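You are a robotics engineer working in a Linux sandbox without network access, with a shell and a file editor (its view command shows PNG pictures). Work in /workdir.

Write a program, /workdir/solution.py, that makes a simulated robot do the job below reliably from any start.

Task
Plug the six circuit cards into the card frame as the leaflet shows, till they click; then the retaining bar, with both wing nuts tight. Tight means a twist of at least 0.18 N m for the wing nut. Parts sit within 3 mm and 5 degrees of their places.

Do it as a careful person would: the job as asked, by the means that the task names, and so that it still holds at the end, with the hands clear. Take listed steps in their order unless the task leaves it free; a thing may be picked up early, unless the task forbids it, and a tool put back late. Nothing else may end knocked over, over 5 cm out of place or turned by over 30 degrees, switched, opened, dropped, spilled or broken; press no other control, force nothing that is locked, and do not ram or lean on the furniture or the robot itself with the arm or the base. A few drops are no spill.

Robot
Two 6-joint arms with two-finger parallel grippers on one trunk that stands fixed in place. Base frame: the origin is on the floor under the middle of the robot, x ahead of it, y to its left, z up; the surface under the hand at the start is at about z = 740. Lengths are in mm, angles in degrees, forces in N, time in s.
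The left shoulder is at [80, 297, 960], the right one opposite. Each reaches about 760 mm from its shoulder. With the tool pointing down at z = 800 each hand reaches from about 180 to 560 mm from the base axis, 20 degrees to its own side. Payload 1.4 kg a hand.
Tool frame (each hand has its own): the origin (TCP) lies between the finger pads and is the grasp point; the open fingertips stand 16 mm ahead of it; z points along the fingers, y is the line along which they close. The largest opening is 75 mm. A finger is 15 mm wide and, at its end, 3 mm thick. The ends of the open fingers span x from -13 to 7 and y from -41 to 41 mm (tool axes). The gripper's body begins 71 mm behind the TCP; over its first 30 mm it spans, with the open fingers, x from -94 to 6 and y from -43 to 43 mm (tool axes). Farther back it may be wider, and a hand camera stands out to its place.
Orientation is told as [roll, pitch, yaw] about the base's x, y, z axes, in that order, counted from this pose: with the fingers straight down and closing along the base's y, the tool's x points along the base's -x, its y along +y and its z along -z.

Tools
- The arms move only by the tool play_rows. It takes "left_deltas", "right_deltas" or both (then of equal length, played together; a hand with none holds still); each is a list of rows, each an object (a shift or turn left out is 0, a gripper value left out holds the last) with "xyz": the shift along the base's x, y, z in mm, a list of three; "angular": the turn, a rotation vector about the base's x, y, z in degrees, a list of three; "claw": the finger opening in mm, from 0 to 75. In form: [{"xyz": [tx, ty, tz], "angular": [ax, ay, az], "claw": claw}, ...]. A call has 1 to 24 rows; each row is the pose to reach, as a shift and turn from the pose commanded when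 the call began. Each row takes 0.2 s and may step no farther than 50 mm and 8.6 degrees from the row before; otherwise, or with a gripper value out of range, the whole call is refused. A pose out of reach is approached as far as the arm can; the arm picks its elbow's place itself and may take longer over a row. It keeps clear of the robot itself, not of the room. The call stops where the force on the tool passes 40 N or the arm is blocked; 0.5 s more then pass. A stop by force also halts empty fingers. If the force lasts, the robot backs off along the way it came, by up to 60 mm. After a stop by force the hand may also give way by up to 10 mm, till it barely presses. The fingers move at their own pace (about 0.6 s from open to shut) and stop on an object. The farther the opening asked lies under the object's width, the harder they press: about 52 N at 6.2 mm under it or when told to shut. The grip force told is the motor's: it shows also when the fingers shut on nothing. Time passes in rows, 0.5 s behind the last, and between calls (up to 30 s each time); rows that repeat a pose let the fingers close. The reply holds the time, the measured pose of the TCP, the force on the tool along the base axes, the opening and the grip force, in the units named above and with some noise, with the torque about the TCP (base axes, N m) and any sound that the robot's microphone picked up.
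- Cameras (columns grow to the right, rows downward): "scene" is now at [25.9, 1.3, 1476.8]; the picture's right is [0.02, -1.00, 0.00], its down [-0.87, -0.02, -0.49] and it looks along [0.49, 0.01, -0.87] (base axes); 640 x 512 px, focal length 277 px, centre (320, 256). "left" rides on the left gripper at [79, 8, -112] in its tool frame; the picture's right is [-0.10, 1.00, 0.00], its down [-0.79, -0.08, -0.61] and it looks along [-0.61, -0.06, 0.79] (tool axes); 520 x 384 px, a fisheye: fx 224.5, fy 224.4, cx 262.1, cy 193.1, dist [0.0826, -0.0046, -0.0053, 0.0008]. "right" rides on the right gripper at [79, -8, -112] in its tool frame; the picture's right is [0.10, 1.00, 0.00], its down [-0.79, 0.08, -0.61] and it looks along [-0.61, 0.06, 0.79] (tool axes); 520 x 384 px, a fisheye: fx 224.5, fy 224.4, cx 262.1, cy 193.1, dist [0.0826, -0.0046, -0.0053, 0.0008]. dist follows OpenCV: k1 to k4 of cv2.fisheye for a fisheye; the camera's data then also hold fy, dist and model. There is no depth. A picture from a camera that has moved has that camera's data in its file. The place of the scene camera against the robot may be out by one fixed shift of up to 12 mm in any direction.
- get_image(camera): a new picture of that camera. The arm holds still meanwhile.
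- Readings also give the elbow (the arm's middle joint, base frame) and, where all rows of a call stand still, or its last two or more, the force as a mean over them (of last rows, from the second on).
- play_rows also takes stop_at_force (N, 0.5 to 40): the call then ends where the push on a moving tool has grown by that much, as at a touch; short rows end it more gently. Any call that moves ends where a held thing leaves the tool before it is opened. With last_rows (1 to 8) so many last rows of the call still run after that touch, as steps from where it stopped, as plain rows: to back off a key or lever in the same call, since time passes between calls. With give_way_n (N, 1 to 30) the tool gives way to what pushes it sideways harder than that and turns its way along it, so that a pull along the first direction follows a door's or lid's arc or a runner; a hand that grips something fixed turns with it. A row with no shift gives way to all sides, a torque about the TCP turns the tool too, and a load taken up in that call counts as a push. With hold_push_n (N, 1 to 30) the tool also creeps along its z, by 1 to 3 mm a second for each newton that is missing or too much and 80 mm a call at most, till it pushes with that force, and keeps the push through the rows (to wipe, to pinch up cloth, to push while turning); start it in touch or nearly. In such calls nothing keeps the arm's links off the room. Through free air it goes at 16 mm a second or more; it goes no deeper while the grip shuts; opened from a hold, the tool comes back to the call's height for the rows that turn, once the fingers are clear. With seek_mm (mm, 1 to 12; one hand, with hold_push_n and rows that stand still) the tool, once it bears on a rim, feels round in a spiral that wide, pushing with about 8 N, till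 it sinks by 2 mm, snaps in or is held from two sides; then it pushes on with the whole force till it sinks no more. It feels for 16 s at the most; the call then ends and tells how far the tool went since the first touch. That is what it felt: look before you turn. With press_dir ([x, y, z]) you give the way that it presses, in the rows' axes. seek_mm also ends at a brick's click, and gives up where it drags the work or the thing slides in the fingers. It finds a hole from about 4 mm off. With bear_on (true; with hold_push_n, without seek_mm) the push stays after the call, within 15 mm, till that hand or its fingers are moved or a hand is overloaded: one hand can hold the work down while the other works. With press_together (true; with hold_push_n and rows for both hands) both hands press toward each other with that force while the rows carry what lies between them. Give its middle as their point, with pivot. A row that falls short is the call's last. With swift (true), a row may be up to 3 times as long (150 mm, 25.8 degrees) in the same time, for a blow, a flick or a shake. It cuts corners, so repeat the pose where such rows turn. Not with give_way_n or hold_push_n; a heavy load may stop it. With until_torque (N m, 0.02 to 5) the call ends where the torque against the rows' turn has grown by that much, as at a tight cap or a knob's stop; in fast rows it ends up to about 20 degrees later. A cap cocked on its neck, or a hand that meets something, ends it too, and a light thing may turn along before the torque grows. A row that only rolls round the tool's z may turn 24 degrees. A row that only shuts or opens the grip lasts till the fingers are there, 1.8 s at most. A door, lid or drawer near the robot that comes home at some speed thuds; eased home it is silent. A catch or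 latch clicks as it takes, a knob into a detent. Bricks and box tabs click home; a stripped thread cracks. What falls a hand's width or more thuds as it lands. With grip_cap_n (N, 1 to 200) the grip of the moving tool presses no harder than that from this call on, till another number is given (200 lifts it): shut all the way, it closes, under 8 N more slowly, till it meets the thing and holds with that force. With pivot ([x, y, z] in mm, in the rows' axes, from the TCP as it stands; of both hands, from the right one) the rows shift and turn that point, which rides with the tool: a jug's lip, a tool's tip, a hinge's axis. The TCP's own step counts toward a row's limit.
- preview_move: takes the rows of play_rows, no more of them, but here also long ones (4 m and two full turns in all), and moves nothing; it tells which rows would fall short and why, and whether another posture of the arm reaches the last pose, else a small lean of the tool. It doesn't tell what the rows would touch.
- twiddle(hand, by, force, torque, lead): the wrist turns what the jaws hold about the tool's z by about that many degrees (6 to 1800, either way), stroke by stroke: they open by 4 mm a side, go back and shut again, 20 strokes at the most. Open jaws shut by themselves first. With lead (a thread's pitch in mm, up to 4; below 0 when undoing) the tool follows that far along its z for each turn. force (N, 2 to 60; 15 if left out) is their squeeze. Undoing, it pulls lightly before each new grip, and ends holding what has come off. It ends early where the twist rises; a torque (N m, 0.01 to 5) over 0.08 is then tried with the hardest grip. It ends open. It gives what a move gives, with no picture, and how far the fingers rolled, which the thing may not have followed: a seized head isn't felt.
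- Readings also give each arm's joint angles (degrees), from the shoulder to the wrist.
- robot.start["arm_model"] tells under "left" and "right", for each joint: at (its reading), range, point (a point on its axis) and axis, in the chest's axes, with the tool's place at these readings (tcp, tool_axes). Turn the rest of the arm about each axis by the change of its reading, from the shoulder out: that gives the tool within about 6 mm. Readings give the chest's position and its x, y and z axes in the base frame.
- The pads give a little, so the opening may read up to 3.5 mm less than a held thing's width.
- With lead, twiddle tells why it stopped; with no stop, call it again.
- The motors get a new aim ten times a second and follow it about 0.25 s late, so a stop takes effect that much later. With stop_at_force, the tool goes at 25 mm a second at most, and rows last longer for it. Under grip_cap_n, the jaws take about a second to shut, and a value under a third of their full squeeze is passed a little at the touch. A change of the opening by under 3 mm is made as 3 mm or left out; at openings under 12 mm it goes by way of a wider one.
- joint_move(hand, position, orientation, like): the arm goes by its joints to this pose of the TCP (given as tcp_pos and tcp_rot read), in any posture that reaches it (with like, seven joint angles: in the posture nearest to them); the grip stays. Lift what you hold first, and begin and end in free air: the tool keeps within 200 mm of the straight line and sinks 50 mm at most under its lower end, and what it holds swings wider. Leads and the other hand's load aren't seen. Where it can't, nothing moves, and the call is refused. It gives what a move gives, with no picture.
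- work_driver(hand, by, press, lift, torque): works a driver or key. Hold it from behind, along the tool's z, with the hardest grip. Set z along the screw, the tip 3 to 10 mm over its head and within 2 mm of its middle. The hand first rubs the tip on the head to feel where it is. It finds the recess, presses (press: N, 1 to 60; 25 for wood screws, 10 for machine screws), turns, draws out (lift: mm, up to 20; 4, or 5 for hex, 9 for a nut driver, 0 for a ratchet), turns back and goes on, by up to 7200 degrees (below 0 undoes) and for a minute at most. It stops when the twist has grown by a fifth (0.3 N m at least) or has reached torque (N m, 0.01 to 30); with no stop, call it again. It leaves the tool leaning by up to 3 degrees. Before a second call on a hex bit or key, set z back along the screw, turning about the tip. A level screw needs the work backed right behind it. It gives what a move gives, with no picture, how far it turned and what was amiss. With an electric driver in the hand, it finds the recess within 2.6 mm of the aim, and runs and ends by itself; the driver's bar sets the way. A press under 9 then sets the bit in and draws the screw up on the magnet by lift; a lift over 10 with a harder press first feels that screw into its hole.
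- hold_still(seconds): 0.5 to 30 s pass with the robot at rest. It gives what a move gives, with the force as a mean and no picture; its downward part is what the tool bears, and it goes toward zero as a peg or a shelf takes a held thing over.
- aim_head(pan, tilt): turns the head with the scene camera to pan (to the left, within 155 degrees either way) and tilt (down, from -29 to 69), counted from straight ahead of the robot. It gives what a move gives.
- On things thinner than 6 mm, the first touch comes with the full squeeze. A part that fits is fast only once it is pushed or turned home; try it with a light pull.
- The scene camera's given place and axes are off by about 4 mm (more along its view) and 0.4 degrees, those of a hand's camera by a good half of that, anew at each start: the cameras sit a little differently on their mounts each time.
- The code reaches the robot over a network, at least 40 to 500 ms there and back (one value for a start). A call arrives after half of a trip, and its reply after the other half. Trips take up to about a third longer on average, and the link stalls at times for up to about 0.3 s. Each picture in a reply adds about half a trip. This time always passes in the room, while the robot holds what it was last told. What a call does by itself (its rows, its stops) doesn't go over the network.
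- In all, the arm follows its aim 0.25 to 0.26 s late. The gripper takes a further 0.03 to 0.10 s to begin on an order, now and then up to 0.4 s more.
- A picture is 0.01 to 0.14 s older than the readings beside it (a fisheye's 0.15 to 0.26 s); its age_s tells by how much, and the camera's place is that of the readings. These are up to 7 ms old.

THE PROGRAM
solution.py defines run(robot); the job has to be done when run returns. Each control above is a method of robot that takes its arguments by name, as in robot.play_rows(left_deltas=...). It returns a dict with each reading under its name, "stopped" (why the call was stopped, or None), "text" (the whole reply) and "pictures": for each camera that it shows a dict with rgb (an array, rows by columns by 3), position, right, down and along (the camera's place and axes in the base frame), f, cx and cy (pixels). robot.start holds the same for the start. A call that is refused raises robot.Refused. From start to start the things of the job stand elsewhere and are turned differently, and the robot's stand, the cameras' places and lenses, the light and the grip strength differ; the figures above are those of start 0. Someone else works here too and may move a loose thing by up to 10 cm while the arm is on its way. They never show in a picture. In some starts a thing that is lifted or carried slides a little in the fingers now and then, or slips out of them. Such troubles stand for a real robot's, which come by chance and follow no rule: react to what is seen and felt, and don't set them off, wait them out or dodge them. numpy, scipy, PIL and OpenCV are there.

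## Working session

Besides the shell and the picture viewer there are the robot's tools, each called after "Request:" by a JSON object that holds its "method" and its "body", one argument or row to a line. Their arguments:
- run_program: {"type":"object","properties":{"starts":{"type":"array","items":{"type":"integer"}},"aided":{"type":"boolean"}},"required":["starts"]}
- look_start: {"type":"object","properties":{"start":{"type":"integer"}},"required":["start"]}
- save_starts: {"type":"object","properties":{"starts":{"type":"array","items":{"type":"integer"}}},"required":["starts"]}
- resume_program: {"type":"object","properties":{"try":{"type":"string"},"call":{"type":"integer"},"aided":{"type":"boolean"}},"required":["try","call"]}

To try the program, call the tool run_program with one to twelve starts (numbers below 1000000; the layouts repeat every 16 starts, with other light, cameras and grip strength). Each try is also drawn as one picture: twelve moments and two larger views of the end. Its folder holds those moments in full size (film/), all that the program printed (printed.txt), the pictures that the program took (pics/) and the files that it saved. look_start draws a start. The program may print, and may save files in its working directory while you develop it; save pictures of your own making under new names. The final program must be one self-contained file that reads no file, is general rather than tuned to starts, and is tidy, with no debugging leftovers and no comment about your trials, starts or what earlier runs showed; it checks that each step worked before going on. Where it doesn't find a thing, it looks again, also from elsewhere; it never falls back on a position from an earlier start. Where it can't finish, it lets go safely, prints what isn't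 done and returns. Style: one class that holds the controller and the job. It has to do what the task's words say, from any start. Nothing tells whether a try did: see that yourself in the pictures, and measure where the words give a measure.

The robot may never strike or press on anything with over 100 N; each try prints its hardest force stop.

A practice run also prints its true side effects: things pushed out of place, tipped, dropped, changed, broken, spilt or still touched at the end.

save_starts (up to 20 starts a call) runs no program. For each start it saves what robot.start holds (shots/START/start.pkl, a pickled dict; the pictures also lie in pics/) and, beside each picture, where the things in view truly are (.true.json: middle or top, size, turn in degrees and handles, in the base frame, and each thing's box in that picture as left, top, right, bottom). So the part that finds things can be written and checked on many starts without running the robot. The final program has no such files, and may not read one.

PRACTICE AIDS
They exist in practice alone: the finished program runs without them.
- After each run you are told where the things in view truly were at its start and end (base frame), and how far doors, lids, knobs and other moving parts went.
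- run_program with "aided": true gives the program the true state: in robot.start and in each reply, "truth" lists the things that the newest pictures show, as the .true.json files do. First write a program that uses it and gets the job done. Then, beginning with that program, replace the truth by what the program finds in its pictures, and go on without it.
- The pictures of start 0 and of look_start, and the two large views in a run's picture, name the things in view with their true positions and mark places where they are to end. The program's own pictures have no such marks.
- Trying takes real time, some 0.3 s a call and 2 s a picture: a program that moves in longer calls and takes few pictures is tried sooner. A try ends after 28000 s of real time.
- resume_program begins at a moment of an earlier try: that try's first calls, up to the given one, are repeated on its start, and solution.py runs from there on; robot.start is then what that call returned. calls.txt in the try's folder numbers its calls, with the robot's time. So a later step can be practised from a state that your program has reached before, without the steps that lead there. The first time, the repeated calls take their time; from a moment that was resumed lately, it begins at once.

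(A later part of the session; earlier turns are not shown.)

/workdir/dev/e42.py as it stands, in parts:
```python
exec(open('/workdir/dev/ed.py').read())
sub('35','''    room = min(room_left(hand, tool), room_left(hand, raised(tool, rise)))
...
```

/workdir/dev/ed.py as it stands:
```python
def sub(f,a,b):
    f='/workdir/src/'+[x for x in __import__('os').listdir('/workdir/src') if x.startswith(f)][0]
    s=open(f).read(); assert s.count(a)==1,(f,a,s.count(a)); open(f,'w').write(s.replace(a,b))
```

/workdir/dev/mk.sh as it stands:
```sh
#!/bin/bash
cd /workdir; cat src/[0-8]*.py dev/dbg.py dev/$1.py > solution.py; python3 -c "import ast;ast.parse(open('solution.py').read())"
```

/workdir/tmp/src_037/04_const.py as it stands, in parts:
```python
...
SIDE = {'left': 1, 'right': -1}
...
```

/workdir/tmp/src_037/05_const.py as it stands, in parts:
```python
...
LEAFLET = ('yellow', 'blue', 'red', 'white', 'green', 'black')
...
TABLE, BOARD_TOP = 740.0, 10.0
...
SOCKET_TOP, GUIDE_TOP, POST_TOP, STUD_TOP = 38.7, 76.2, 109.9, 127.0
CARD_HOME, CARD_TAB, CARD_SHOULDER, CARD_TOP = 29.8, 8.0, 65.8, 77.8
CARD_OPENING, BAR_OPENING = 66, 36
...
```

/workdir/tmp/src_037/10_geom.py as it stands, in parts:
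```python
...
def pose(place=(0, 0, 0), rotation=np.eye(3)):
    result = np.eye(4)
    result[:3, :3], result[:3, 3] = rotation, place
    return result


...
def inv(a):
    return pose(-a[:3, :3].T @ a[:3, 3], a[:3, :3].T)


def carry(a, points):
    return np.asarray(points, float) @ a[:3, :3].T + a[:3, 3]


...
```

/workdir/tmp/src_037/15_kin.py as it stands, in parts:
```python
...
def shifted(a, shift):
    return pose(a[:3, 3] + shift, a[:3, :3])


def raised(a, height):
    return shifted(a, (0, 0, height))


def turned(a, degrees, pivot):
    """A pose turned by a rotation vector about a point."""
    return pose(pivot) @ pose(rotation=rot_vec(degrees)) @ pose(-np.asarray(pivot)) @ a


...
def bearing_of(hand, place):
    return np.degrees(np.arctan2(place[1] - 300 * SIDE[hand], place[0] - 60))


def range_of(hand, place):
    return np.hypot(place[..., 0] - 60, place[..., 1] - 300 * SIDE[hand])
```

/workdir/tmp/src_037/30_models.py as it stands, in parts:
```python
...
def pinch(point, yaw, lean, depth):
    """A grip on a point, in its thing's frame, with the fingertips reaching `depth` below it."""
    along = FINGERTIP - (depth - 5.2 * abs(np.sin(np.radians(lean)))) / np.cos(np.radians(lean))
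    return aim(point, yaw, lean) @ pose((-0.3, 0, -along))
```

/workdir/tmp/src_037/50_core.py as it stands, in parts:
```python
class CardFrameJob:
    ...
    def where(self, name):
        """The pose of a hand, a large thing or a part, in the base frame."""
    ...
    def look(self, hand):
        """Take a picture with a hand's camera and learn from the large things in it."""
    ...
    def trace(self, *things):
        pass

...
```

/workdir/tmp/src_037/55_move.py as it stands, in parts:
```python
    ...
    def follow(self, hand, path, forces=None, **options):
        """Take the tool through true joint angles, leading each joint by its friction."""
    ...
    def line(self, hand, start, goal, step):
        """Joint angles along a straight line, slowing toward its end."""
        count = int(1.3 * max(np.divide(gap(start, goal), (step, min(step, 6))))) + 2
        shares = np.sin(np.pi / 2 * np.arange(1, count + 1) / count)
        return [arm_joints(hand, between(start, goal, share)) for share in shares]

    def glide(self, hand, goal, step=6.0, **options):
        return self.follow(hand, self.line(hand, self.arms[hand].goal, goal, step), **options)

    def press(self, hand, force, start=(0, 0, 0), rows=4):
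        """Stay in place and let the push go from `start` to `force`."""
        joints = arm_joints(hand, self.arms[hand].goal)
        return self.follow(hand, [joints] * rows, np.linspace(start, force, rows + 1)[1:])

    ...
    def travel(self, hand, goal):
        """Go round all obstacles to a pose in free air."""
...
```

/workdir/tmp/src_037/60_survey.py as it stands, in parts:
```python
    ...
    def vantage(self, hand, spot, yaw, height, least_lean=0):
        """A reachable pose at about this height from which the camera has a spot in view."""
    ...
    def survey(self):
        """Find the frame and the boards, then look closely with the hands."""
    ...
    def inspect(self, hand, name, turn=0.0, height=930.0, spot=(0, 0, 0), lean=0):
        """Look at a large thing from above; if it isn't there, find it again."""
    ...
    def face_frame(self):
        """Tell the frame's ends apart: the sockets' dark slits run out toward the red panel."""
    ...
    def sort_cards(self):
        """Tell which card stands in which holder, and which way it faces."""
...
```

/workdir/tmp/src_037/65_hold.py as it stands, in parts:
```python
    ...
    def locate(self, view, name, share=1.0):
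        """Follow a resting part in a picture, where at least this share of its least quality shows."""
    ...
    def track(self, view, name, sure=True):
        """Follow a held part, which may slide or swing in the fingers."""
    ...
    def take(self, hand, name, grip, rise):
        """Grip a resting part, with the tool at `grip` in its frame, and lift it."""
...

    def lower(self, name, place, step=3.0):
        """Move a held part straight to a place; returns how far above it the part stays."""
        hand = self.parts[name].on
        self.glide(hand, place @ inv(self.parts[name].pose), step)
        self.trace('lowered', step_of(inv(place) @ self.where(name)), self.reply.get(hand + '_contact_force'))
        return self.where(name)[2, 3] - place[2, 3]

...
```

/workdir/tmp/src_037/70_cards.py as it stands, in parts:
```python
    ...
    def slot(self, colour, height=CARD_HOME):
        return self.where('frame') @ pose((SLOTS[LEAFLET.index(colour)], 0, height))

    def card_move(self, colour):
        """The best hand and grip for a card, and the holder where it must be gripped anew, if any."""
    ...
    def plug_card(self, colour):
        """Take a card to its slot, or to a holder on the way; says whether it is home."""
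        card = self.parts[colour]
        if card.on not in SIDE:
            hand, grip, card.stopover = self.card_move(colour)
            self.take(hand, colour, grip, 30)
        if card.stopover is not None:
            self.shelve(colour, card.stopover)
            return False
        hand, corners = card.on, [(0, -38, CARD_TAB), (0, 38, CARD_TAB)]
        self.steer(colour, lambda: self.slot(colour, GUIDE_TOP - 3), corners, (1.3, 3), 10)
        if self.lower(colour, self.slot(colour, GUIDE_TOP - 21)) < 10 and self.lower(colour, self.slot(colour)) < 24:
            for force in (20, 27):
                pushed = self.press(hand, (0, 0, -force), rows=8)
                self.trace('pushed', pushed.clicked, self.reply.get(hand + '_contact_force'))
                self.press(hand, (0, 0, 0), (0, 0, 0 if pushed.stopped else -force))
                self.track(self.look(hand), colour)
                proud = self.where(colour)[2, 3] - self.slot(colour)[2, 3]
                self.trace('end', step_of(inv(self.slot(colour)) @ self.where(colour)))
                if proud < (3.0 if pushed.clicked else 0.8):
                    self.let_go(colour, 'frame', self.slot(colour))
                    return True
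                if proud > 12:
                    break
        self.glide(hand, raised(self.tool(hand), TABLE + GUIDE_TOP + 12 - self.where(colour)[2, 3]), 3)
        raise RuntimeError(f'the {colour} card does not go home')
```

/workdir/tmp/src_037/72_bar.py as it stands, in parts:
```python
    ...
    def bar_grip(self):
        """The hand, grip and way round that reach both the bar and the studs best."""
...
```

```bash
cd /workdir && for s in 99 110 107; do echo == $s; grep -E "grip (yel|blue|red|white|green|black)|lowered|pushed|end \[|SETBACK|PUT BACK|STOPPED" runs/037_start$s/trace.txt | head -${N:-64} | cut -c1-150; done
```

```text
== 99
17 46s grip yellow 1.50 ('left', 0, 15) None
31 72s lowered [ 0.73 -0.42 4.95 0.24 -0.2 0.18] [0.9, -0.9, 5.2]
32 76s lowered [ 1.14 -0.64 14.2 0.33 -0.63 0.41] [-1.4, 1.2, 5.7]
33 78s pushed True [0.6, -0.2, 21.0]
35 80s end [ 0.78 0.15 0.55 0.36 -0.27 0.41]
37 84s grip blue 2.00 ('left', 0, 20) None
50 108s lowered [ 0.94 -0.05 5.93 0.28 -0.35 0.12] [-0.2, 0.1, 3.8]
51 112s lowered [ 1.05 -0.14 18.43 0.35 -0.75 0.05] [-0.1, 0.5, 7.1]
52 114s pushed True [1.0, 0.5, 21.8]
54 116s end [ 0.15 -0.04 0.39 0.18 -0.12 0.06]
56 119s grip red 13.60 ('left', 0, -10) (array([ 50., -90.]), np.float64(0.0))
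74 159s lowered [-0.3 0.01 0.67 -0.07 0.17 -0.2 ] [0.6, -1.3, 1.7]
75 161s lowered [ 0.05 -0.18 1.17 -0.07 0.07 -0.2 ] [0.5, -1.1, 1.9]
78 164s grip red 3.00 ('left', 0, 30) None
93 192s lowered [ 0.26 -0.16 5.68 0.05 -0.38 0.13] [0.3, -0.6, 4.0]
94 196s lowered [ 0.63 -0.19 18.47 0.2 -0.78 0.03] [-0.6, 1.3, 6.8]
95 198s pushed True [-1.8, 2.2, 20.1]
97 200s end [ 8.53 0.47 -0.01 0.27 -8.15 0.28]
99 203s grip white 4.21 ('left', 0, 35) None
118 242s lowered [ 0.15 -0.25 5.91 0.04 -0.38 -0.09] [1.9, -1.7, 3.0]
119 246s lowered [ 0.88 -0.43 22.32 -0.07 -1.08 -0.04] [-1.8, 1.2, 7.7]
120 249s STOPPED stopped in row 9 (left hand): the arm was blocked; the commanded pose is now the measured one
120 249s pushed True [0.4, -0.5, 3.1]
123 251s end [ 0.67 -0.19 0.08 -0.33 -0.54 -0.2 ]
125 255s grip green 9.37 ('left', 0, 40) None
148 302s lowered [ 1.69 0.2 9.88 0.11 -0.85 -0.17] [-1.1, 0.0, 2.2]
149 305s lowered [ 1.83 -0.58 25.96 -0.04 -1.24 0.2 ] [-4.4, 2.7, 8.5]
151 312s SETBACK RuntimeError('the green card does not go home')
156 320s lowered [ 2.33 -0.06 10.62 0.14 -0.73 -0.07] [2.5, -1.5, 3.5]
157 324s SETBACK RuntimeError('the green card does not go home')
157 324s PUT BACK
166 346s lowered [ 0.24 0.51 1.32 0.23 0.29 -0.31] [1.4, 1.1, 2.7]
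167 348s lowered [ 0.73 -0.54 2.02 0.15 0.2 -0.28] [0.6, 0.4, 0.7]
170 351s grip green 11.43 ('left', 0, 40) None
192 391s lowered [ 1.52 -0.22 10. -0.02 -0.9 -0.03] [1.3, -2.8, 2.1]
193 395s lowered [ 2.02 -0.77 27.88 -0.04 -1.4 -0.02] [-1.5, 1.6, 8.6]
195 402s SETBACK RuntimeError('the green card does not go home')
200 410s lowered [ 2.32 0.1 11.09 -0.08 -0.79 -0.25] [2.0, -1.8, 3.3]
201 414s SETBACK RuntimeError('the green card does not go home')
201 414s PUT BACK
210 438s lowered [-0.01 0.95 1.74 -0. -0.13 -0.19] [-0.1, 0.1, 0.2]
211 440s lowered [ 0.23 1.83 2.32 0.23 -0.14 -0.19] [0.9, -0.4, 1.6]
214 443s grip green 14.06 ('left', 0, 40) None
240 495s lowered [ 1.5 -0.04 8.96 0.01 -0.65 0.47] [-1.1, 1.6, 3.0]
241 498s lowered [ 3.39 -0.26 22.95 0.05 -1.45 0.54] [-3.1, 2.7, 7.1]
242 501s STOPPED stopped in row 9 (left hand): the arm was blocked; the commanded pose is now the measured one
242 501s pushed False [-1.5, 0.8, 2.6]
245 504s end [ 2.01 -0.01 7.55 0.03 -0.53 0.42]
246 507s STOPPED stopped in row 9 (left hand): the arm was blocked; the commanded pose is now the measured one
246 507s pushed True [-3.8, 3.1, 4.2]
249 510s end [ 1.52 -0.18 0.92 0.11 -0.39 0.31]
251 513s grip black 18.58 ('left', 0, 0) (array([-50., -90.]), np.float64(180.0))
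266 543s lowered [ 0.7 1.23 -0.66 0.29 -0.18 0.08] [-0.3, -0.6, 0.9]
267 545s lowered [0.68 0.33 2.33 0.3 0.02 0.08] [0.6, -0.3, 4.3]
270 548s grip black 11.39 ('right', 0, 45) None
296 614s lowered [ 1.65 -0.07 5.61 0.21 -0.75 -0.14] [0.8, 0.6, 3.9]
297 618s lowered [ 4.24 -1.33 22.02 -0.02 -2.54 0.01] [-1.4, 0.9, 7.3]
298 620s pushed True [-1.8, 0.0, 19.7]
300 622s end [ 3.32 -0.51 0.6 -0.17 -2.05 -0.03]
330 685s lowered [ 0.71 -0.34 0.63 -0.09 0.06 -0.05] [1.2, 1.5, 0.2]
332 688s lowered [ 0.31 -0.33 0.79 -0.01 0.15 -0.13] [0.6, 0.6, -0.1]
333 688s end [[ 0.82 -0.14 -0.36] [ 0.82 -1.14 0.21]]
369 766s lowered [-2.19 2.49 0.47 0.15 0.32 -0.47] [-1.1, -1.6, 1.2]
395 816s lowered [-0.14 0.24 -1.56 0.07 0.1 0.1 ] [-1.3, -0.3, 2.9]
== 110
16 47s grip yellow 2.50 ('left', 0, 25) None
31 76s lowered [ 1.79 -0.28 5.95 -0.13 -0.21 -0.07] [1.5, -3.2, 2.6]
32 80s lowered [ 1.43 -0.99 18.5 -0.73 -0.73 -0.13] [-4.1, 3.4, 6.2]
33 82s pushed True [-1.4, -1.3, 21.4]
35 84s end [ 1.27 -0.22 -0.59 -0.18 -0.3 -0.01]
37 88s grip blue 3.00 ('left', 0, 30) None
54 124s lowered [ 1.05 -0.92 10.11 -0.35 -0.3 -0.33] [1.5, -3.4, 3.3]
55 128s SETBACK RuntimeError('the blue card does not go home')
60 137s lowered [ 0.02 -0.18 7.14 -0.18 -0.05 -0.29] [0.8, -2.6, 4.6]
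61 140s lowered [-0.06 -0.46 18.36 -0.45 -0.45 -0.05] [-1.4, 0.2, 7.1]
62 143s pushed True [-1.6, -0.4, 21.3]
64 145s end [ 9.52 -0.16 1.29 -0.11 -9.14 0.54]
66 149s grip red 5.50 ('right', 0, 35) None
88 207s lowered [ 1.45 -0.46 8.28 -0.06 -0.38 -0.32] [-3.0, -1.0, 3.8]
89 210s lowered [ 1.8 -1.02 13.77 -0.48 -0.87 -0.22] [-3.2, -0.8, 7.0]
90 213s pushed True [-0.8, 0.3, 20.2]
92 214s end [-6.35 1.56 1.8 0.56 3.75 -0.61]
94 218s grip white 10.62 ('left', 0, 45) None
117 272s lowered [ 0.63 0.99 11.03 0.39 -0.63 0.52] [-0.8, -0.8, 3.9]
118 276s SETBACK RuntimeError('the white card does not go home')
125 288s lowered [ 4.14 -1.86 13.02 -0.44 -1.17 0.35] [0.3, -1.3, 5.6]
126 292s SETBACK RuntimeError('the white card does not go home')
126 292s PUT BACK
135 315s lowered [-0.82 2.64 1.48 0.46 0.15 -0.15] [0.2, -0.9, 0.0]
136 317s lowered [-0.63 2.76 2.08 0.61 0.03 -0.11] [-0.7, -0.1, 1.9]
139 321s grip white 11.94 ('left', 180, -10) (array([ 50., -90.]), np.float64(180.0))
158 366s lowered [ 0.33 -0.07 1.08 0.13 0.19 0.24] [-0.1, -0.8, 0.8]
159 368s lowered [-0.3 -0.14 0.77 0.23 0.18 0.26] [-0.4, 0.2, 0.7]
162 372s grip white 4.40 ('right', 0, 15) None
179 414s lowered [-0.08 -0.25 5.69 0.13 0.13 0.05] [0.6, 0.5, 3.5]
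180 418s lowered [ 0.59 0.5 16.47 0.33 -0.37 -0.01] [-1.1, -0.6, 6.1]
181 420s pushed True [0.6, 1.1, 21.6]
183 422s end [ 0.86 0.12 -0.4 0.16 -0.02 0.02]
185 426s grip green 12.50 ('left', 180, 0) (array([ 50., -90.]), np.float64(180.0))
203 470s lowered [ 1.24 0.21 8.17 -0. -0.25 0.05] [1.4, -0.9, 6.9]
204 471s lowered [ 3.29 0.63 8.47 0.1 -0.26 -0.02] [-0.7, 1.2, 3.7]
205 473s lowered [ 5.23 2.65 2. 0.37 -0.89 0.04] [-0.8, 1.7, 1.2]
206 475s lowered [ 0.6 0. -0.73 0.3 -0.26 0.06] [2.1, -3.3, -0.1]
207 477s lowered [-0.23 0.01 1.06 0.11 0.16 -0.24] [-0.5, 0.8, 1.8]
210 480s grip green 3.50 ('right', 0, 15) None
229 530s lowered [ 0.73 0.21 7.41 0.11 -0.56 -0.28] [3.3, -0.2, 3.6]
230 533s lowered [ 0.53 -0.29 18.49 0.28 -1.13 -0.24] [0.3, 0.9, 6.9]
231 536s pushed True [-2.8, -2.0, 19.2]
233 538s end [ 0.82 0.01 -0.06 0.02 -0.39 -0.23]
235 541s grip black 14.50 ('left', 0, -5) (array([-50., -90.]), np.float64(180.0))
255 588s lowered [ 0.47 0.36 -0.52 0.14 -0.17 0.06] [-0.8, -0.3, 1.0]
256 590s lowered [ 0.44 0.34 1.19 0.03 -0.17 0.07] [0.4, 0.4, 2.9]
259 593s grip black 5.00 ('right', 0, 30) None
276 634s lowered [ 0.77 0.34 7.95 0.2 -0.06 -0.07] [-0.8, 0.4, 3.2]
277 638s lowered [ 0.23 0.44 17.28 0.35 -0.33 0.02] [-1.7, -0.1, 7.4]
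278 640s pushed True [0.3, 1.1, 21.3]
280 642s end [ 0.7 0.06 0.17 0.12 -0.08 -0.16]
299 677s lowered [-0.12 -0.39 -1.23 0.1 0.11 -0.07] [0.9, 0.4, 0.1]
301 680s lowered [ 0.48 0.32 0.34 0.19 -0.07 0.05] [0.0, 0.3, 2.1]
302 680s end [[ 0.55 -0.16 -0.67] [ 0.55 -0.08 -0.61]]
338 761s lowered [ 2.84 0.94 1.51 0.6 -0.61 -0.24] [-1.1, 0.2, 1.3]
367 821s lowered [ 0.18 -0.55 2.04 -0.2 0.1 -0.27] [0.2, -0.6, 3.3]
489 1102s lowered [0.69 0. 0.48 0.09 0.18 0.31] [-2.5, 0.1, 1.5]
517 1159s lowered [ 0.09 0.54 0.65 -0.03 0.04 0.06] [1.8, -0.6, 1.5]
543 1214s lowered [-0.54 -0.46 10.11 -0.77 0.28 -0.09] [2.3, -1.3, 5.5]
544 1215s lowered [-0.44 1.09 9.99 -0.38 0.27 -0.09] [-4.5, -1.6, 2.9]
545 1217s lowered [-0.54 1.53 10.17 -0.38 0.27 -0.09] [-4.8, -1.2, 3.0]
546 1219s lowered [-0.34 -2.19 10.4 -0.58 0.27 -0.08] [2.8, 1.0, 3.2]
547 1220s lowered [-0.39 -5.11 10.52 -1.65 0.29 -0.08] [3.6, 1.2, 3.9]
== 107
48 104s grip yellow 2.50 ('left', 0, 25) None
67 140s lowered [ 1.24 -0.28 7.14 -0.01 -0.58 0.13] [-0.8, 0.7, 3.2]
68 143s lowered [ 1.1 -0.3 16.91 -0.18 -0.8 0.13] [-1.2, 1.6, 6.8]
69 146s pushed True [-0.2, 0.0, 21.0]
71 147s end [ 0.56 -0.07 -0.24 0.07 -0.15 0.27]
73 151s grip blue 1.50 ('left', 0, 15) None
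87 178s lowered [ 0.51 -0.17 4.01 -0.12 -0.08 -0.1 ] [2.1, -2.1, 4.6]
88 181s lowered [ 0.7 -0.55 13.26 -0.31 -0.29 -0.26] [0.6, -2.1, 6.9]
89 184s pushed True [0.0, -0.5, 20.5]
91 185s end [-0.04 -0.39 -0.23 -0.24 0.38 -0. ]
93 189s grip red 15.02 ('left', 0, -5) (array([ 50., -90.]), np.float64(0.0))
122 246s lowered [-0.57 -0.38 -0.33 -0.21 -0.08 -0.09] [-1.4, 0.7, -0.2]
123 248s lowered [ 0. 0.22 0.85 -0.1 -0.18 -0.09] [-0.2, -0.9, 1.8]
126 251s grip red 2.50 ('left', 0, 25) None
141 278s lowered [ 0.52 -0.36 4.47 -0.3 -0.05 0.1 ] [2.1, -2.2, 5.3]
142 281s lowered [ 0.35 -0.46 13.49 -0.45 -0.33 0.01] [0.1, -1.3, 7.0]
143 284s pushed True [-1.7, -0.4, 20.2]
145 285s end [ 0.29 -0.22 -0.11 -0.22 0.23 -0.08]
147 289s grip white 3.00 ('left', 0, 30) None
162 317s lowered [ 0.11 0.07 4.52 0.01 -0.07 -0.29] [1.3, -1.0, 4.5]
163 321s lowered [-0.07 -0.37 14.12 -0.21 -0.36 -0.25] [-1.2, -1.0, 6.3]
164 323s pushed True [-0.8, -0.9, 20.4]
166 325s end [-5.47 -0.32 -0.76 -0.26 5.61 -0.03]
168 328s grip green 5.50 ('left', 0, 35) None
184 361s lowered [ 0.01 -0.2 5.54 -0.13 -0.19 -0.18] [1.4, -1.1, 5.0]
185 365s lowered [-0.05 -0.05 19.12 -0.4 -0.56 -0.23] [-1.5, -1.2, 6.8]
186 368s STOPPED stopped in row 9 (left hand): the arm was blocked; the commanded pose is now the measured one
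186 368s pushed True [-0.6, -0.8, 4.5]
189 370s end [-3.95 -1.23 1.21 -0.66 2.29 0.02]
191 373s grip black 7.58 ('left', 0, 45) None
208 408s lowered [ 1.07 0.02 8.2 0.05 -0.33 -0.06] [-1.5, -0.2, 3.5]
209 411s lowered [ 0.5 -0.15 26.8 -0.03 -0.82 -0.01] [-3.4, 0.6, 9.0]
211 418s SETBACK RuntimeError('the black card does not go home')
221 434s lowered [ 1.46 0.09 9.04 -0.15 -0.65 0.05] [-0.9, -2.6, 4.6]
222 437s lowered [-0.01 0.12 22.3 -0. -0.71 -0.11] [-4.1, 0.5, 7.3]
223 440s STOPPED stopped in row 9 (left hand): the arm was blocked; the commanded pose is now the measured one
223 440s pushed True [-2.7, 1.7, 4.2]
226 443s end [-10.29 0.73 2.13 0.78 7.62 0.5 ]
254 503s lowered [-0.37 -0.27 0.44 0.07 0.22 -0.03] [-0.5, 0.2, -1.4]
256 506s lowered [ 0.31 0.17 0.81 0.29 -0.15 -0.01] [0.2, -0.3, 0.9]
257 506s end [[ 0.55 0.15 -0.18] [ 0.55 0. 0.53]]
290 572s lowered [-2.41 1.16 1.59 0.41 0.79 0.22] [0.1, -1.0, 0.6]
319 627s lowered [ 0.31 -0.39 2.04 -0.35 0.11 0.21] [1.3, 0.6, 2.6]
451 894s lowered [ 3.13 0.85 2.66 0.26 -0.6 -0.11] [-0.3, 0.2, 2.0]
477 946s lowered [ 0.76 -0.62 5.2 -0.26 0.01 -0.07] [-0.2, -0.7, 1.8]
```

```bash
cd /workdir && cat > dev/e43.py <<'E'
exec(open('/workdir/dev/ed.py').read())
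# card insertion with a led push
sub('65_','''    def lower(self, name, place, step=3.0):
        """Move a held part straight to a place; returns how far above it the part stays."""
        hand = self.parts[name].on
        self.glide(hand, place @ inv(self.parts[name].pose), step)
''','''    def lower(self, name, place, step=3.0, push=(0, 0)):
        """Move a held part straight to a place, with a rising push; returns how far above it the part stays."""
        hand = self.parts[name].on
        path = self.line(hand, self.arms[hand].goal, place @ inv(self.parts[name].pose), step)
        self.follow(hand, path, np.outer(np.linspace(*push, len(path)), (0, 0, -1)))
''')
sub('70_','''        if self.lower(colour, self.slot(colour, GUIDE_TOP - 21)) < 10 and self.lower(colour, self.slot(colour)) < 24:
            for force in (20, 27):
                pushed = self.press(hand, (0, 0, -force), rows=8)
                self.trace('pushed', pushed.clicked, self.reply.get(hand + '_contact_force'))
                self.press(hand, (0, 0, 0), (0, 0, 0 if pushed.stopped else -force))
                self.track(self.look(hand), colour)
                proud = self.where(colour)[2, 3] - self.slot(colour)[2, 3]
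''','''        self.lower(colour, self.slot(colour, GUIDE_TOP - 13))
        if (any(self.lower(colour, self.slot(colour, GUIDE_TOP - 23), 2, push) < 6 for push in ((0, 4), (4, 9)))
                and self.lower(colour, self.slot(colour, CARD_HOME + 5), 3, (4, 7)) < 12):
            for start, force in ((7, 21), (0, 27)):
                pushed = self.lower(colour, self.slot(colour), 1, (start, force))
                self.trace('pushed', pushed.clicked, self.reply.get(hand + '_contact_force'))
                self.press(hand, (0, 0, 0), (0, 0, 0 if pushed.stopped else -force))
                self.track(self.look(hand), colour)
                proud = carry(self.where(colour), CARD_HANDLE)[2] - carry(self.slot(colour), CARD_HANDLE)[2]
''')
E
grep -n "self.press\|self.lower\|\.clicked\|self.glide(.*, .*=" src/*.py | cut -c1-160
```

```text
src/65_hold.py:95:        self.lower(name, place, 2)
src/65_hold.py:99:                self.lower(name, shifted(place, lead * way), 1.5)
src/65_hold.py:101:            self.lower(name, place)
src/65_hold.py:136:        self.lower(name, place(-0.5), 2)
src/70_cards.py:41:            self.lower(colour, place(-2))
src/70_cards.py:61:        if self.lower(colour, self.slot(colour, GUIDE_TOP - 21)) < 10 and self.lower(colour, self.slot(colour)) < 24:
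src/70_cards.py:63:                pushed = self.press(hand, (0, 0, -force), rows=8)
src/70_cards.py:64:                self.trace('pushed', pushed.clicked, self.reply.get(hand + '_contact_force'))
src/70_cards.py:65:                self.press(hand, (0, 0, 0), (0, 0, 0 if pushed.stopped else -force))
src/70_cards.py:69:                if proud < (3.0 if pushed.clicked else 0.8):
src/72_bar.py:31:            self.lower(name, place(POST_TOP - depth), 2)
src/72_bar.py:38:        self.lower(name, place(STUD_TOP + 10))
src/76_screw.py:45:        self.press(hand, force)
```

```bash
cd /workdir && python3 - <<'E'
s=open('dev/e43.py').read()
a=s.index("''','''        self.lower(colour, self.slot(colour, GUIDE_TOP - 13))")
s=s[:a]+"""''','''        self.lower(colour, self.slot(colour, GUIDE_TOP - 13))
        if (any(self.lower(colour, self.slot(colour, GUIDE_TOP - 23), 2, push) < 6 for push in ((0, 4), (4, 9)))
                and self.lower(colour, self.slot(colour), 3, (4, 7)) < 16):
            for start, force in ((7, 20), (0, 27)):
                pushed = self.press(hand, (0, 0, -force), (0, 0, -start), 6)
                self.trace('pushed', pushed.clicked, self.reply.get(hand + '_contact_force'))
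                self.press(hand, (0, 0, 0), (0, 0, 0 if pushed.stopped else -force))
                self.track(self.look(hand), colour)
                proud = (carry(self.where(colour), CARD_HANDLE) - carry(self.slot(colour), CARD_HANDLE))[2]
''')
sub('05_','CARD_OPENING, BAR_OPENING = 66, 36','CARD_HANDLE, CARD_OPENING, BAR_OPENING = (0.0, 0.0, 71.5), 66, 36')
sub('70_','pinch((0, 0, 71.5), yaw','pinch(CARD_HANDLE, yaw')
"""
open('dev/e43.py','w').write(s)
E
python3 dev/e43.py; sed -n 50,80p src/70_cards.py; cat dev/lib.py | head -60
```

```text
    def plug_card(self, colour):
        """Take a card to its slot, or to a holder on the way; says whether it is home."""
        card = self.parts[colour]
        if card.on not in SIDE:
            hand, grip, card.stopover = self.card_move(colour)
            self.take(hand, colour, grip, 30)
        if card.stopover is not None:
            self.shelve(colour, card.stopover)
            return False
        hand, corners = card.on, [(0, -38, CARD_TAB), (0, 38, CARD_TAB)]
        self.steer(colour, lambda: self.slot(colour, GUIDE_TOP - 3), corners, (1.3, 3), 10)
        self.lower(colour, self.slot(colour, GUIDE_TOP - 13))
        if (any(self.lower(colour, self.slot(colour, GUIDE_TOP - 23), 2, push) < 6 for push in ((0, 4), (4, 9)))
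                and self.lower(colour, self.slot(colour), 3, (4, 7)) < 16):
            for start, force in ((7, 20), (0, 27)):
                pushed = self.press(hand, (0, 0, -force), (0, 0, -start), 6)
                self.trace('pushed', pushed.clicked, self.reply.get(hand + '_contact_force'))
                self.press(hand, (0, 0, 0), (0, 0, 0 if pushed.stopped else -force))
                self.track(self.look(hand), colour)
                proud = (carry(self.where(colour), CARD_HANDLE) - carry(self.slot(colour), CARD_HANDLE))[2]
                self.trace('end', step_of(inv(self.slot(colour)) @ self.where(colour)))
                if proud < (3.0 if pushed.clicked else 0.8):
                    self.let_go(colour, 'frame', self.slot(colour))
                    return True
                if proud > 12:
                    break
        self.glide(hand, raised(self.tool(hand), TABLE + GUIDE_TOP + 12 - self.where(colour)[2, 3]), 3)
        raise RuntimeError(f'the {colour} card does not go home')

import numpy as np, cv2, pickle, glob, json, time, sys
from types import SimpleNamespace as Bag
from numpy.linalg import norm
from scipy.spatial.transform import Rotation
np.set_printoptions(precision=2, suppress=True, linewidth=200)
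for _f in sorted(glob.glob('/workdir/src/[0-4]*.py')): exec(open(_f).read())
def overlay(view, items, sc=3, crop=None, g=0.8):
    im=(255*(np.clip(view.raw,0,255)/255.)**g).astype(np.uint8)[...,::-1].copy()
    im[view.free<0.5]//=2
    H,W=im.shape[:2]
    im=cv2.resize(im,None,fx=sc,fy=sc,interpolation=cv2.INTER_CUBIC); allp=[]
    for k,(model,seen) in enumerate(items):
        idx,px,n=visible_edges(view,model,seen); allp.append(px)
        for p in (px+0.5)*sc-0.5:
            cv2.circle(im,tuple(np.round(p*8).astype(int)),6,[(255,255,0),(255,0,255),(0,255,255)][k%3],-1,cv2.LINE_AA,3)
    if crop is None:
        a=np.vstack(allp); lo=np.maximum(a.min(0)-8,0).astype(int); hi=np.minimum(a.max(0)+8,[W,H]).astype(int); crop=(*lo,*hi)
    im=im[int(crop[1]*sc):int(crop[3]*sc),int(crop[0]*sc):int(crop[2]*sc)]
    return im[::-1,::-1].copy() if view.dist is not None else im
def sheet(ims,cols,out='/workdir/tmp/m.png',maxw=1600):
    rows=[]
    for r in range(0,len(ims),cols):
        h=max(i.shape[0] for i in ims[r:r+cols]); rows.append(np.hstack([np.pad(i,((0,h-i.shape[0]+2),(0,2),(0,0))) for i in ims[r:r+cols]]))
    w=max(r.shape[1] for r in rows); im=np.vstack([np.pad(r,((0,0),(0,w-r.shape[1]),(0,0))) for r in rows])
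    s=min(1,maxw/w,maxw/im.shape[0]); cv2.imwrite(out,cv2.resize(im,None,fx=s,fy=s,interpolation=cv2.INTER_AREA))
def load(run):
    out=[]
    for tag,cam,r in pickle.load(open(glob.glob(f'/workdir/runs/{run}*/log.pkl')[0],'rb')):
        v=view_of(r['pictures'][cam]); v.tag=tag; v.hand=cam; v.r=r
        if cam!='scene' and cam+'_tcp_pos' in r:
            v.tool=pose(r[cam+'_tcp_pos'],Rotation.from_euler('xyz',r[cam+'_tcp_rot'],degrees=True).as_matrix()@np.diag([-1.,1,-1])); v.opening=r[cam+'_gripper_width']
        out.append(v)
    return out
def bundle(build, P, free, shots, spans=(5,3,3,2,2), spacing=2.0, spread=(15,15,15,4,4,4), verbose=True):
    """shots: Bag(views=[(view,to_cam)], pose, arg). Schur-eliminated shape fit."""
    P=dict(P)
    for span in spans:
        cache={}
        def mods(arg):
            if arg not in cache:
                M=model_of(build(P,*arg),spacing); D=[]
                for k in free:
                    for eps in (1e-3,-1e-3,1e-5):
                        M2=model_of(build({**P,k:P[k]+eps},*arg),spacing)
                        if M2.points.shape==M.points.shape: break
                    D.append((M2.points-M.points)/eps if M2.points.shape==M.points.shape else 0*M.points)
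                cache[arg]=(M,np.stack(D,-1))
            return cache[arg]
        H=np.eye(len(free))*0.3; g=np.zeros(len(free)); qs=[]; rs=[]
        for s in shots:
            args=getattr(s,'args',None) or [getattr(s,'arg',())]*len(s.views)
            sp=np.array(getattr(s,'spread',spread),float)
            for it in range(3):
                Js=[];Ks=[];ms=[];ws=[];tw=0
                for (v,tc),arg in zip(s.views,args):
                    M,D=mods(arg); e=edge_evidence(v,M,tc@s.pose,span)
                    if e is None: continue
                    J,m,w=edge_terms(v,e,tc@s.pose,max(0.4*span,0.7)); Js.append(J);ms.append(m);ws.append(w);Ks.append(np.einsum('nd,ndk->nk',J[:,:3],D[e.index])); tw+=e.weight.sum()
                J,K,m,w=map(np.concatenate,(Js,Ks,ms,ws))
                A=(J.T*w)@J+np.diag(sp**-2.); b=(J.T*w)@m
```

```bash
cd /workdir && cat > dev/x43.py <<'E'
CAP=700
def views(j,name,place,height):
    hand=min(SIDE,key=lambda h: range_of(h,place)); j.grip(hand,60)
    for turn in (-45,45,0):
        v=j.vantage(hand,place,bearing_of(hand,place)+turn,height)
        if v is None: continue
        j.travel(hand,v); j.look(hand)
        t=[t for t in j.reply['truth'] if name in t['name']]
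        j.trace('DROPVIEW',name,place,t[0] if t else None)
def main(j):
    rng=np.random.default_rng(int(j.robot.start['left_tcp_pos'][0]*10))
    j.survey(); j.inspect('right','frame'); j.face_frame(); j.sort_cards()
    for k,colour in enumerate(rng.permutation(LEAFLET)[:4]):
      try:
        colour=str(colour)
        hand,grip,_=j.card_move(colour); j.take(hand,colour,grip,26)
        w=j.where(colour)
        if k<3: j.glide(hand,shifted(j.arms[hand].goal,w[:3,0]*rng.uniform(-8,8)))
        else:
            goal=shifted(j.arms[hand].goal,(j.where('frame')-w)[:3,3]*(1,1,0)*rng.uniform(0.3,1)+(0,0,75))
            j.travel(hand,goal)
        place=j.where(colour)[:3,3]*(1,1,0)+(0,0,TABLE+30)
        j.grip(hand,75); del j.parts[colour]; j.glide(hand,raised(j.arms[hand].goal,25))
        views(j,colour,place,910)
      except (RuntimeError,LookupError) as e: j.trace('ERR',repr(e))
    hand,grip,_=j.bar_grip(); j.locate(j.inspect(hand,'clamp board',spot=j.parts['bar'].pose[:3,3]),'bar'); j.take(hand,'bar',grip,28)
    w=j.where('bar'); mode=rng.integers(3)
    if mode==0: j.glide(hand,shifted(j.arms[hand].goal,rng.normal(0,10,3)*(1,1,0)))
    else: j.travel(hand,turned(shifted(j.arms[hand].goal,(j.where('frame')-w)[:3,3]*(1,1,0)*rng.uniform(0.15,0.9)+(0,0,90)),(0,0,rng.uniform(-20,20)),w[:3,3]))
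    place=j.where('bar')[:3,3]*(1,1,0)+(0,0,TABLE+20)
    j.grip(hand,75); del j.parts['bar']; j.glide(hand,raised(j.arms[hand].goal,25))
    views(j,'bar',place,930)
E
dev/mk.sh x43
```

```text
(no output)
```

Request:
{"method": "run_program", "body": {
  "starts": [0,1,2,4,6,16,25,28],
  "aided": true
}}

```text
start 0: the program ran to its end; ended at 212 s after 115 calls; force stops 0; side effects: none; picture: runs/039_start0/film.png
truly, at the start (base frame, mm): card frame middle [412.0, 32.0, 804.0], turned -55.0 degrees; retaining bar middle [398.0, -212.0, 765.0], turned -4.0 degrees; yellow circuit card middle [421.0, 290.0, 789.0], turned -88.0 degrees; blue circuit card middle [303.0, 237.0, 789.0], turned -88.0 degrees; red circuit card middle [423.0, 246.0, 789.0], turned 92.0 degrees; white circuit card middle [300.0, 337.0, 789.0], turned -88.0 degrees; green circuit card middle [420.0, 340.0, 789.0], turned -88.0 degrees; black circuit card middle [301.0, 287.0, 789.0], turned -88.0 degrees; wing nut middle [309.0, -161.0, 756.0], turned 174.0 degrees; wing nut middle [502.0, -302.0, 756.0], turned -125.0 degrees; slotted board middle [391.0, 292.0, 753.0], turned -88.0 degrees; clamp board middle [395.0, -247.0, 751.0], turned -94.0 degrees
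truly, at the end (base frame, mm): card frame middle [412.0, 32.0, 804.0], turned -55.0 degrees; retaining bar middle [410.0, -157.0, 751.0], turned -10.0 degrees; yellow circuit card middle [421.0, 290.0, 789.0], turned -88.0 degrees; blue circuit card middle [304.0, 189.0, 749.0], turned 105.0 degrees; red circuit card middle [420.0, 247.0, 789.0], turned 92.0 degrees; white circuit card middle [300.0, 336.0, 789.0], turned -88.0 degrees; green circuit card middle [558.0, 178.0, 779.0], turned -101.0 degrees; black circuit card middle [301.0, 287.0, 789.0], turned -88.0 degrees; wing nut middle [264.0, -190.0, 756.0], turned -56.0 degrees; wing nut middle [502.0, -302.0, 756.0], turned -125.0 degrees; clamp board middle [395.0, -247.0, 751.0], turned -94.0 degrees; control unit leaflet middle [719.0, 25.0, 873.0], turned -88.0 degrees; putty tin middle [470.0, -475.0, 757.0], turned -100.0 degrees; slotted board middle [391.0, 292.0, 753.0], turned -88.0 degrees; record brush middle [565.0, -475.0, 759.0], turned -8.0 degrees; fluid bottle middle [655.0, -480.0, 782.0], turned -90.0 degrees

start 1: the program ran to its end; ended at 279 s after 114 calls; force stops 0; side effects: none; picture: runs/039_start1/film.png
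truly, at the start (base frame, mm): card frame middle [443.0, 101.0, 804.0], turned 168.0 degrees; retaining bar middle [414.0, -167.0, 765.0], turned 0.0 degrees; yellow circuit card middle [467.0, 311.0, 789.0], turned -91.0 degrees; blue circuit card middle [347.0, 262.0, 789.0], turned -91.0 degrees; red circuit card middle [467.0, 266.0, 789.0], turned 89.0 degrees; white circuit card middle [348.0, 362.0, 789.0], turned -91.0 degrees; green circuit card middle [468.0, 361.0, 789.0], turned -91.0 degrees; black circuit card middle [347.0, 312.0, 789.0], turned -91.0 degrees; wing nut middle [534.0, -208.0, 756.0], turned -78.0 degrees; wing nut middle [464.0, -244.0, 756.0], turned -142.0 degrees; clamp board middle [415.0, -202.0, 751.0], turned -90.0 degrees; slotted board middle [437.0, 314.0, 753.0], turned -91.0 degrees
truly, at the end (base frame, mm): card frame middle [443.0, 101.0, 804.0], turned 168.0 degrees; retaining bar middle [430.0, -21.0, 743.0], turned -2.0 degrees; yellow circuit card middle [468.0, 314.0, 789.0], turned -91.0 degrees; blue circuit card middle [347.0, 262.0, 789.0], turned -91.0 degrees; red circuit card middle [467.0, 266.0, 789.0], turned 89.0 degrees; white circuit card middle [348.0, 362.0, 789.0], turned -91.0 degrees; green circuit card middle [465.0, 360.0, 789.0], turned -91.0 degrees; wing nut middle [534.0, -208.0, 756.0], turned -78.0 degrees; wing nut middle [464.0, -244.0, 756.0], turned -142.0 degrees; clamp board middle [415.0, -202.0, 751.0], turned -90.0 degrees; control unit leaflet middle [763.0, 106.0, 873.0], turned -81.0 degrees; slotted board middle [437.0, 314.0, 753.0], turned -91.0 degrees

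start 2: the program ran to its end; ended at 202 s after 104 calls; force stops 0; side effects: cf blue is still touched; picture: runs/039_start2/film.png
truly, at the start (base frame, mm): card frame middle [442.0, 33.0, 804.0], turned -131.0 degrees; retaining bar middle [478.0, -201.0, 765.0], turned -5.0 degrees; yellow circuit card middle [521.0, 274.0, 789.0], turned -91.0 degrees; blue circuit card middle [400.0, 228.0, 789.0], turned -91.0 degrees; red circuit card middle [520.0, 230.0, 789.0], turned 89.0 degrees; white circuit card middle [402.0, 328.0, 789.0], turned -91.0 degrees; green circuit card middle [522.0, 324.0, 789.0], turned -91.0 degrees; black circuit card middle [401.0, 278.0, 789.0], turned -91.0 degrees; wing nut middle [517.0, -160.0, 756.0], turned -137.0 degrees; wing nut middle [334.0, -309.0, 756.0], turned -123.0 degrees; clamp board middle [476.0, -236.0, 751.0], turned -95.0 degrees; slotted board middle [491.0, 278.0, 753.0], turned -91.0 degrees
truly, at the end (base frame, mm): card frame middle [442.0, 33.0, 804.0], turned -131.0 degrees; retaining bar middle [458.0, -215.0, 765.0], turned -5.0 degrees; yellow circuit card middle [532.0, 271.0, 778.0], turned 89.0 degrees; blue circuit card middle [207.0, 479.0, 957.0], turned 41.0 degrees; red circuit card middle [526.0, 207.0, 763.0], turned -91.0 degrees; white circuit card middle [402.0, 327.0, 789.0], turned -91.0 degrees; green circuit card middle [522.0, 324.0, 789.0], turned -91.0 degrees; black circuit card middle [401.0, 280.0, 789.0], turned -91.0 degrees; wing nut middle [517.0, -160.0, 756.0], turned -137.0 degrees; wing nut middle [334.0, -309.0, 756.0], turned -123.0 degrees; clamp board middle [476.0, -236.0, 751.0], turned -95.0 degrees; putty tin middle [570.0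, -475.0, 757.0], turned -100.0 degrees; record brush middle [665.0, -475.0, 759.0], turned -8.0 degrees; fluid bottle middle [755.0, -480.0, 782.0], turned -90.0 degrees; slotted board middle [491.0, 278.0, 753.0], turned -91.0 degrees; control unit leaflet middle [809.0, 65.0, 873.0], turned -78.0 degrees

start 4: the program ran to its end; ended at 265 s after 119 calls; force stops 0; side effects: none; picture: runs/039_start4/film.png
truly, at the start (base frame, mm): card frame middle [402.0, -33.0, 804.0], turned 83.0 degrees; retaining bar middle [475.0, -241.0, 765.0], turned 3.0 degrees; yellow circuit card middle [531.0, 221.0, 789.0], turned -91.0 degrees; blue circuit card middle [410.0, 173.0, 789.0], turned -91.0 degrees; red circuit card middle [530.0, 176.0, 789.0], turned 89.0 degrees; white circuit card middle [412.0, 273.0, 789.0], turned -91.0 degrees; green circuit card middle [532.0, 271.0, 789.0], turned -91.0 degrees; black circuit card middle [411.0, 223.0, 789.0], turned -91.0 degrees; wing nut middle [366.0, -297.0, 756.0], turned 19.0 degrees; wing nut middle [457.0, -317.0, 756.0], turned -3.0 degrees; clamp board middle [477.0, -276.0, 751.0], turned -87.0 degrees; slotted board middle [501.0, 224.0, 753.0], turned -91.0 degrees
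truly, at the end (base frame, mm): card frame middle [402.0, -33.0, 804.0], turned 83.0 degrees; retaining bar middle [473.0, -239.0, 765.0], turned 3.0 degrees; yellow circuit card middle [531.0, 220.0, 789.0], turned -91.0 degrees; blue circuit card middle [394.0, 142.0, 758.0], turned 89.0 degrees; red circuit card middle [528.0, 173.0, 789.0], turned 89.0 degrees; white circuit card middle [395.0, 134.0, 772.0], turned -97.0 degrees; green circuit card middle [532.0, 270.0, 789.0], turned -91.0 degrees; black circuit card middle [409.0, 220.0, 774.0], turned 89.0 degrees; wing nut middle [366.0, -297.0, 756.0], turned 19.0 degrees; wing nut middle [457.0, -317.0, 756.0], turned -3.0 degrees; clamp board middle [477.0, -276.0, 751.0], turned -87.0 degrees; control unit leaflet middle [759.0, -157.0, 873.0], turned -87.0 degrees; putty tin middle [570.0, -525.0, 757.0], turned -100.0 degrees; record brush middle [665.0, -525.0, 759.0], turned -8.0 degrees; fluid bottle middle [755.0, -530.0, 782.0], turned -90.0 degrees

start 6: the program ran to its end; ended at 250 s after 120 calls; force stops 0; side effects: none; picture: runs/039_start6/film.png
truly, at the start (base frame, mm): card frame middle [395.0, 10.0, 804.0], turned 162.0 degrees; retaining bar middle [367.0, -281.0, 765.0], turned 6.0 degrees; yellow circuit card middle [416.0, 236.0, 789.0], turned -92.0 degrees; blue circuit card middle [294.0, 190.0, 789.0], turned -92.0 degrees; red circuit card middle [414.0, 191.0, 789.0], turned 88.0 degrees; white circuit card middle [298.0, 290.0, 789.0], turned -92.0 degrees; green circuit card middle [418.0, 286.0, 789.0], turned -92.0 degrees; black circuit card middle [296.0, 240.0, 789.0], turned -92.0 degrees; wing nut middle [475.0, -330.0, 756.0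], turned 104.0 degrees; wing nut middle [303.0, -244.0, 756.0], turned 85.0 degrees; clamp board middle [370.0, -316.0, 751.0], turned -84.0 degrees; slotted board middle [386.0, 239.0, 753.0], turned -92.0 degrees; control unit leaflet middle [676.0, -66.0, 873.0], turned -85.0 degrees
truly, at the end (base frame, mm): card frame middle [395.0, 10.0, 804.0], turned 162.0 degrees; retaining bar middle [359.0, -281.0, 765.0], turned 6.0 degrees; yellow circuit card middle [416.0, 235.0, 789.0], turned -92.0 degrees; blue circuit card middle [288.0, 145.0, 761.0], turned -92.0 degrees; red circuit card middle [414.0, 192.0, 789.0], turned 88.0 degrees; white circuit card middle [298.0, 289.0, 789.0], turned -92.0 degrees; green circuit card middle [499.0, 96.0, 747.0], turned -122.0 degrees; black circuit card middle [279.0, 203.0, 773.0], turned 101.0 degrees; wing nut middle [475.0, -330.0, 756.0], turned 104.0 degrees; wing nut middle [303.0, -244.0, 756.0], turned 85.0 degrees; clamp board middle [370.0, -316.0, 751.0], turned -84.0 degrees; putty tin middle [470.0, -525.0, 757.0], turned -100.0 degrees; record brush middle [565.0, -525.0, 759.0], turned -8.0 degrees; control unit leaflet middle [676.0, -66.0, 873.0], turned -85.0 degrees; fluid bottle middle [655.0, -530.0, 782.0], turned -90.0 degrees; slotted board middle [386.0, 239.0, 753.0], turned -92.0 degrees

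start 16: the program ran to its end; ended at 224 s after 117 calls; force stops 0; side effects: none; picture: runs/039_start16/film.png
truly, at the start (base frame, mm): card frame middle [412.0, 32.0, 804.0], turned -55.0 degrees; retaining bar middle [398.0, -212.0, 765.0], turned -4.0 degrees; yellow circuit card middle [421.0, 290.0, 789.0], turned -88.0 degrees; blue circuit card middle [303.0, 237.0, 789.0], turned -88.0 degrees; red circuit card middle [423.0, 246.0, 789.0], turned 92.0 degrees; white circuit card middle [300.0, 337.0, 789.0], turned -88.0 degrees; green circuit card middle [420.0, 340.0, 789.0], turned -88.0 degrees; black circuit card middle [301.0, 287.0, 789.0], turned -88.0 degrees; wing nut middle [309.0, -161.0, 756.0], turned 174.0 degrees; wing nut middle [502.0, -302.0, 756.0], turned -125.0 degrees; slotted board middle [391.0, 292.0, 753.0], turned -88.0 degrees; clamp board middle [395.0, -247.0, 751.0], turned -94.0 degrees
truly, at the end (base frame, mm): card frame middle [412.0, 32.0, 804.0], turned -55.0 degrees; retaining bar middle [395.0, -21.0, 791.0], turned -2.0 degrees; yellow circuit card middle [413.0, 287.0, 774.0], turned 92.0 degrees; blue circuit card middle [292.0, 153.0, 745.0], turned -78.0 degrees; red circuit card middle [423.0, 243.0, 789.0], turned 92.0 degrees; white circuit card middle [284.0, 330.0, 773.0], turned 92.0 degrees; green circuit card middle [420.0, 340.0, 789.0], turned -88.0 degrees; black circuit card middle [337.0, 170.0, 767.0], turned -92.0 degrees; wing nut middle [309.0, -161.0, 756.0], turned 174.0 degrees; wing nut middle [502.0, -302.0, 756.0], turned -125.0 degrees; clamp board middle [395.0, -247.0, 751.0], turned -94.0 degrees; control unit leaflet middle [719.0, 25.0, 873.0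], turned -88.0 degrees; slotted board middle [391.0, 292.0, 753.0], turned -88.0 degrees

start 25: the program ran to its end; ended at 276 s after 137 calls; force stops 0; side effects: none; picture: runs/039_start25/film.png
truly, at the start (base frame, mm): card frame middle [452.0, 140.0, 804.0], turned -175.0 degrees; retaining bar middle [490.0, -135.0, 765.0], turned 0.0 degrees; yellow circuit card middle [527.0, 319.0, 789.0], turned -92.0 degrees; blue circuit card middle [405.0, 273.0, 789.0], turned -92.0 degrees; red circuit card middle [525.0, 275.0, 789.0], turned 88.0 degrees; white circuit card middle [408.0, 373.0, 789.0], turned -92.0 degrees; green circuit card middle [528.0, 369.0, 789.0], turned -92.0 degrees; black circuit card middle [407.0, 323.0, 789.0], turned -92.0 degrees; wing nut middle [329.0, -181.0, 749.0], turned 137.0 degrees; wing nut middle [432.0, -79.0, 749.0], turned -40.0 degrees; slotted board middle [497.0, 323.0, 753.0], turned -92.0 degrees; clamp board middle [490.0, -170.0, 751.0], turned -90.0 degrees
truly, at the end (base frame, mm): card frame middle [452.0, 140.0, 804.0], turned -175.0 degrees; retaining bar middle [499.0, -127.0, 765.0], turned -1.0 degrees; yellow circuit card middle [523.0, 316.0, 778.0], turned 88.0 degrees; blue circuit card middle [391.0, 240.0, 757.0], turned 88.0 degrees; red circuit card middle [525.0, 272.0, 789.0], turned 88.0 degrees; white circuit card middle [408.0, 364.0, 768.0], turned -92.0 degrees; green circuit card middle [528.0, 369.0, 789.0], turned -92.0 degrees; black circuit card middle [539.0, 212.0, 780.0], turned -85.0 degrees; wing nut middle [329.0, -181.0, 749.0], turned 137.0 degrees; wing nut middle [432.0, -79.0, 749.0], turned -40.0 degrees; clamp board middle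 [490.0, -170.0, 751.0], turned -90.0 degrees; putty tin middle [570.0, -425.0, 757.0], turned -100.0 degrees; record brush middle [665.0, -425.0, 759.0], turned -8.0 degrees; slotted board middle [497.0, 323.0, 753.0], turned -92.0 degrees; fluid bottle middle [755.0, -430.0, 782.0], turned -90.0 degrees; control unit leaflet middle [802.0, 148.0, 873.0], turned -88.0 degrees

start 28: the program ran to its end; ended at 215 s after 118 calls; force stops 0; side effects: none; picture: runs/039_start28/film.png
truly, at the start (base frame, mm): card frame middle [365.0, -87.0, 804.0], turned -23.0 degrees; retaining bar middle [396.0, -302.0, 765.0], turned -4.0 degrees; yellow circuit card middle [412.0, 152.0, 789.0], turned -92.0 degrees; blue circuit card middle [291.0, 106.0, 789.0], turned -92.0 degrees; red circuit card middle [411.0, 107.0, 789.0], turned 88.0 degrees; white circuit card middle [294.0, 206.0, 789.0], turned -92.0 degrees; green circuit card middle [414.0, 202.0, 789.0], turned -92.0 degrees; black circuit card middle [292.0, 156.0, 789.0], turned -92.0 degrees; wing nut middle [292.0, -419.0, 750.0], turned -163.0 degrees; wing nut middle [368.0, -346.0, 756.0], turned -55.0 degrees; slotted board middle [382.0, 156.0, 753.0], turned -92.0 degrees; clamp board middle [394.0, -337.0, 751.0], turned -94.0 degrees; control unit leaflet middle [699.0, -171.0, 873.0], turned -96.0 degrees
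truly, at the end (base frame, mm): card frame middle [365.0, -87.0, 804.0], turned -23.0 degrees; retaining bar middle [389.0, -230.0, 743.0], turned -4.0 degrees; yellow circuit card middle [435.0, 154.0, 769.0], turned -92.0 degrees; blue circuit card middle [302.0, 59.0, 749.0], turned 88.0 degrees; red circuit card middle [411.0, 108.0, 789.0], turned 88.0 degrees; white circuit card middle [294.0, 205.0, 789.0], turned -92.0 degrees; green circuit card middle [384.0, 28.0, 745.0], turned -92.0 degrees; black circuit card middle [291.0, 91.0, 763.0], turned 88.0 degrees; wing nut middle [292.0, -419.0, 750.0], turned -163.0 degrees; wing nut middle [368.0, -346.0, 756.0], turned -55.0 degrees; clamp board middle [394.0, -337.0, 751.0], turned -94.0 degrees; control unit leaflet middle [699.0, -171.0, 873.0], turned -96.0 degrees; putty tin middle [470.0, -575.0, 757.0], turned -100.0 degrees; record brush middle [565.0, -575.0, 759.0], turned -8.0 degrees; fluid bottle middle [655.0, -580.0, 782.0], turned -90.0 degrees; slotted board middle [382.0, 156.0, 753.0], turned -92.0 degrees
```

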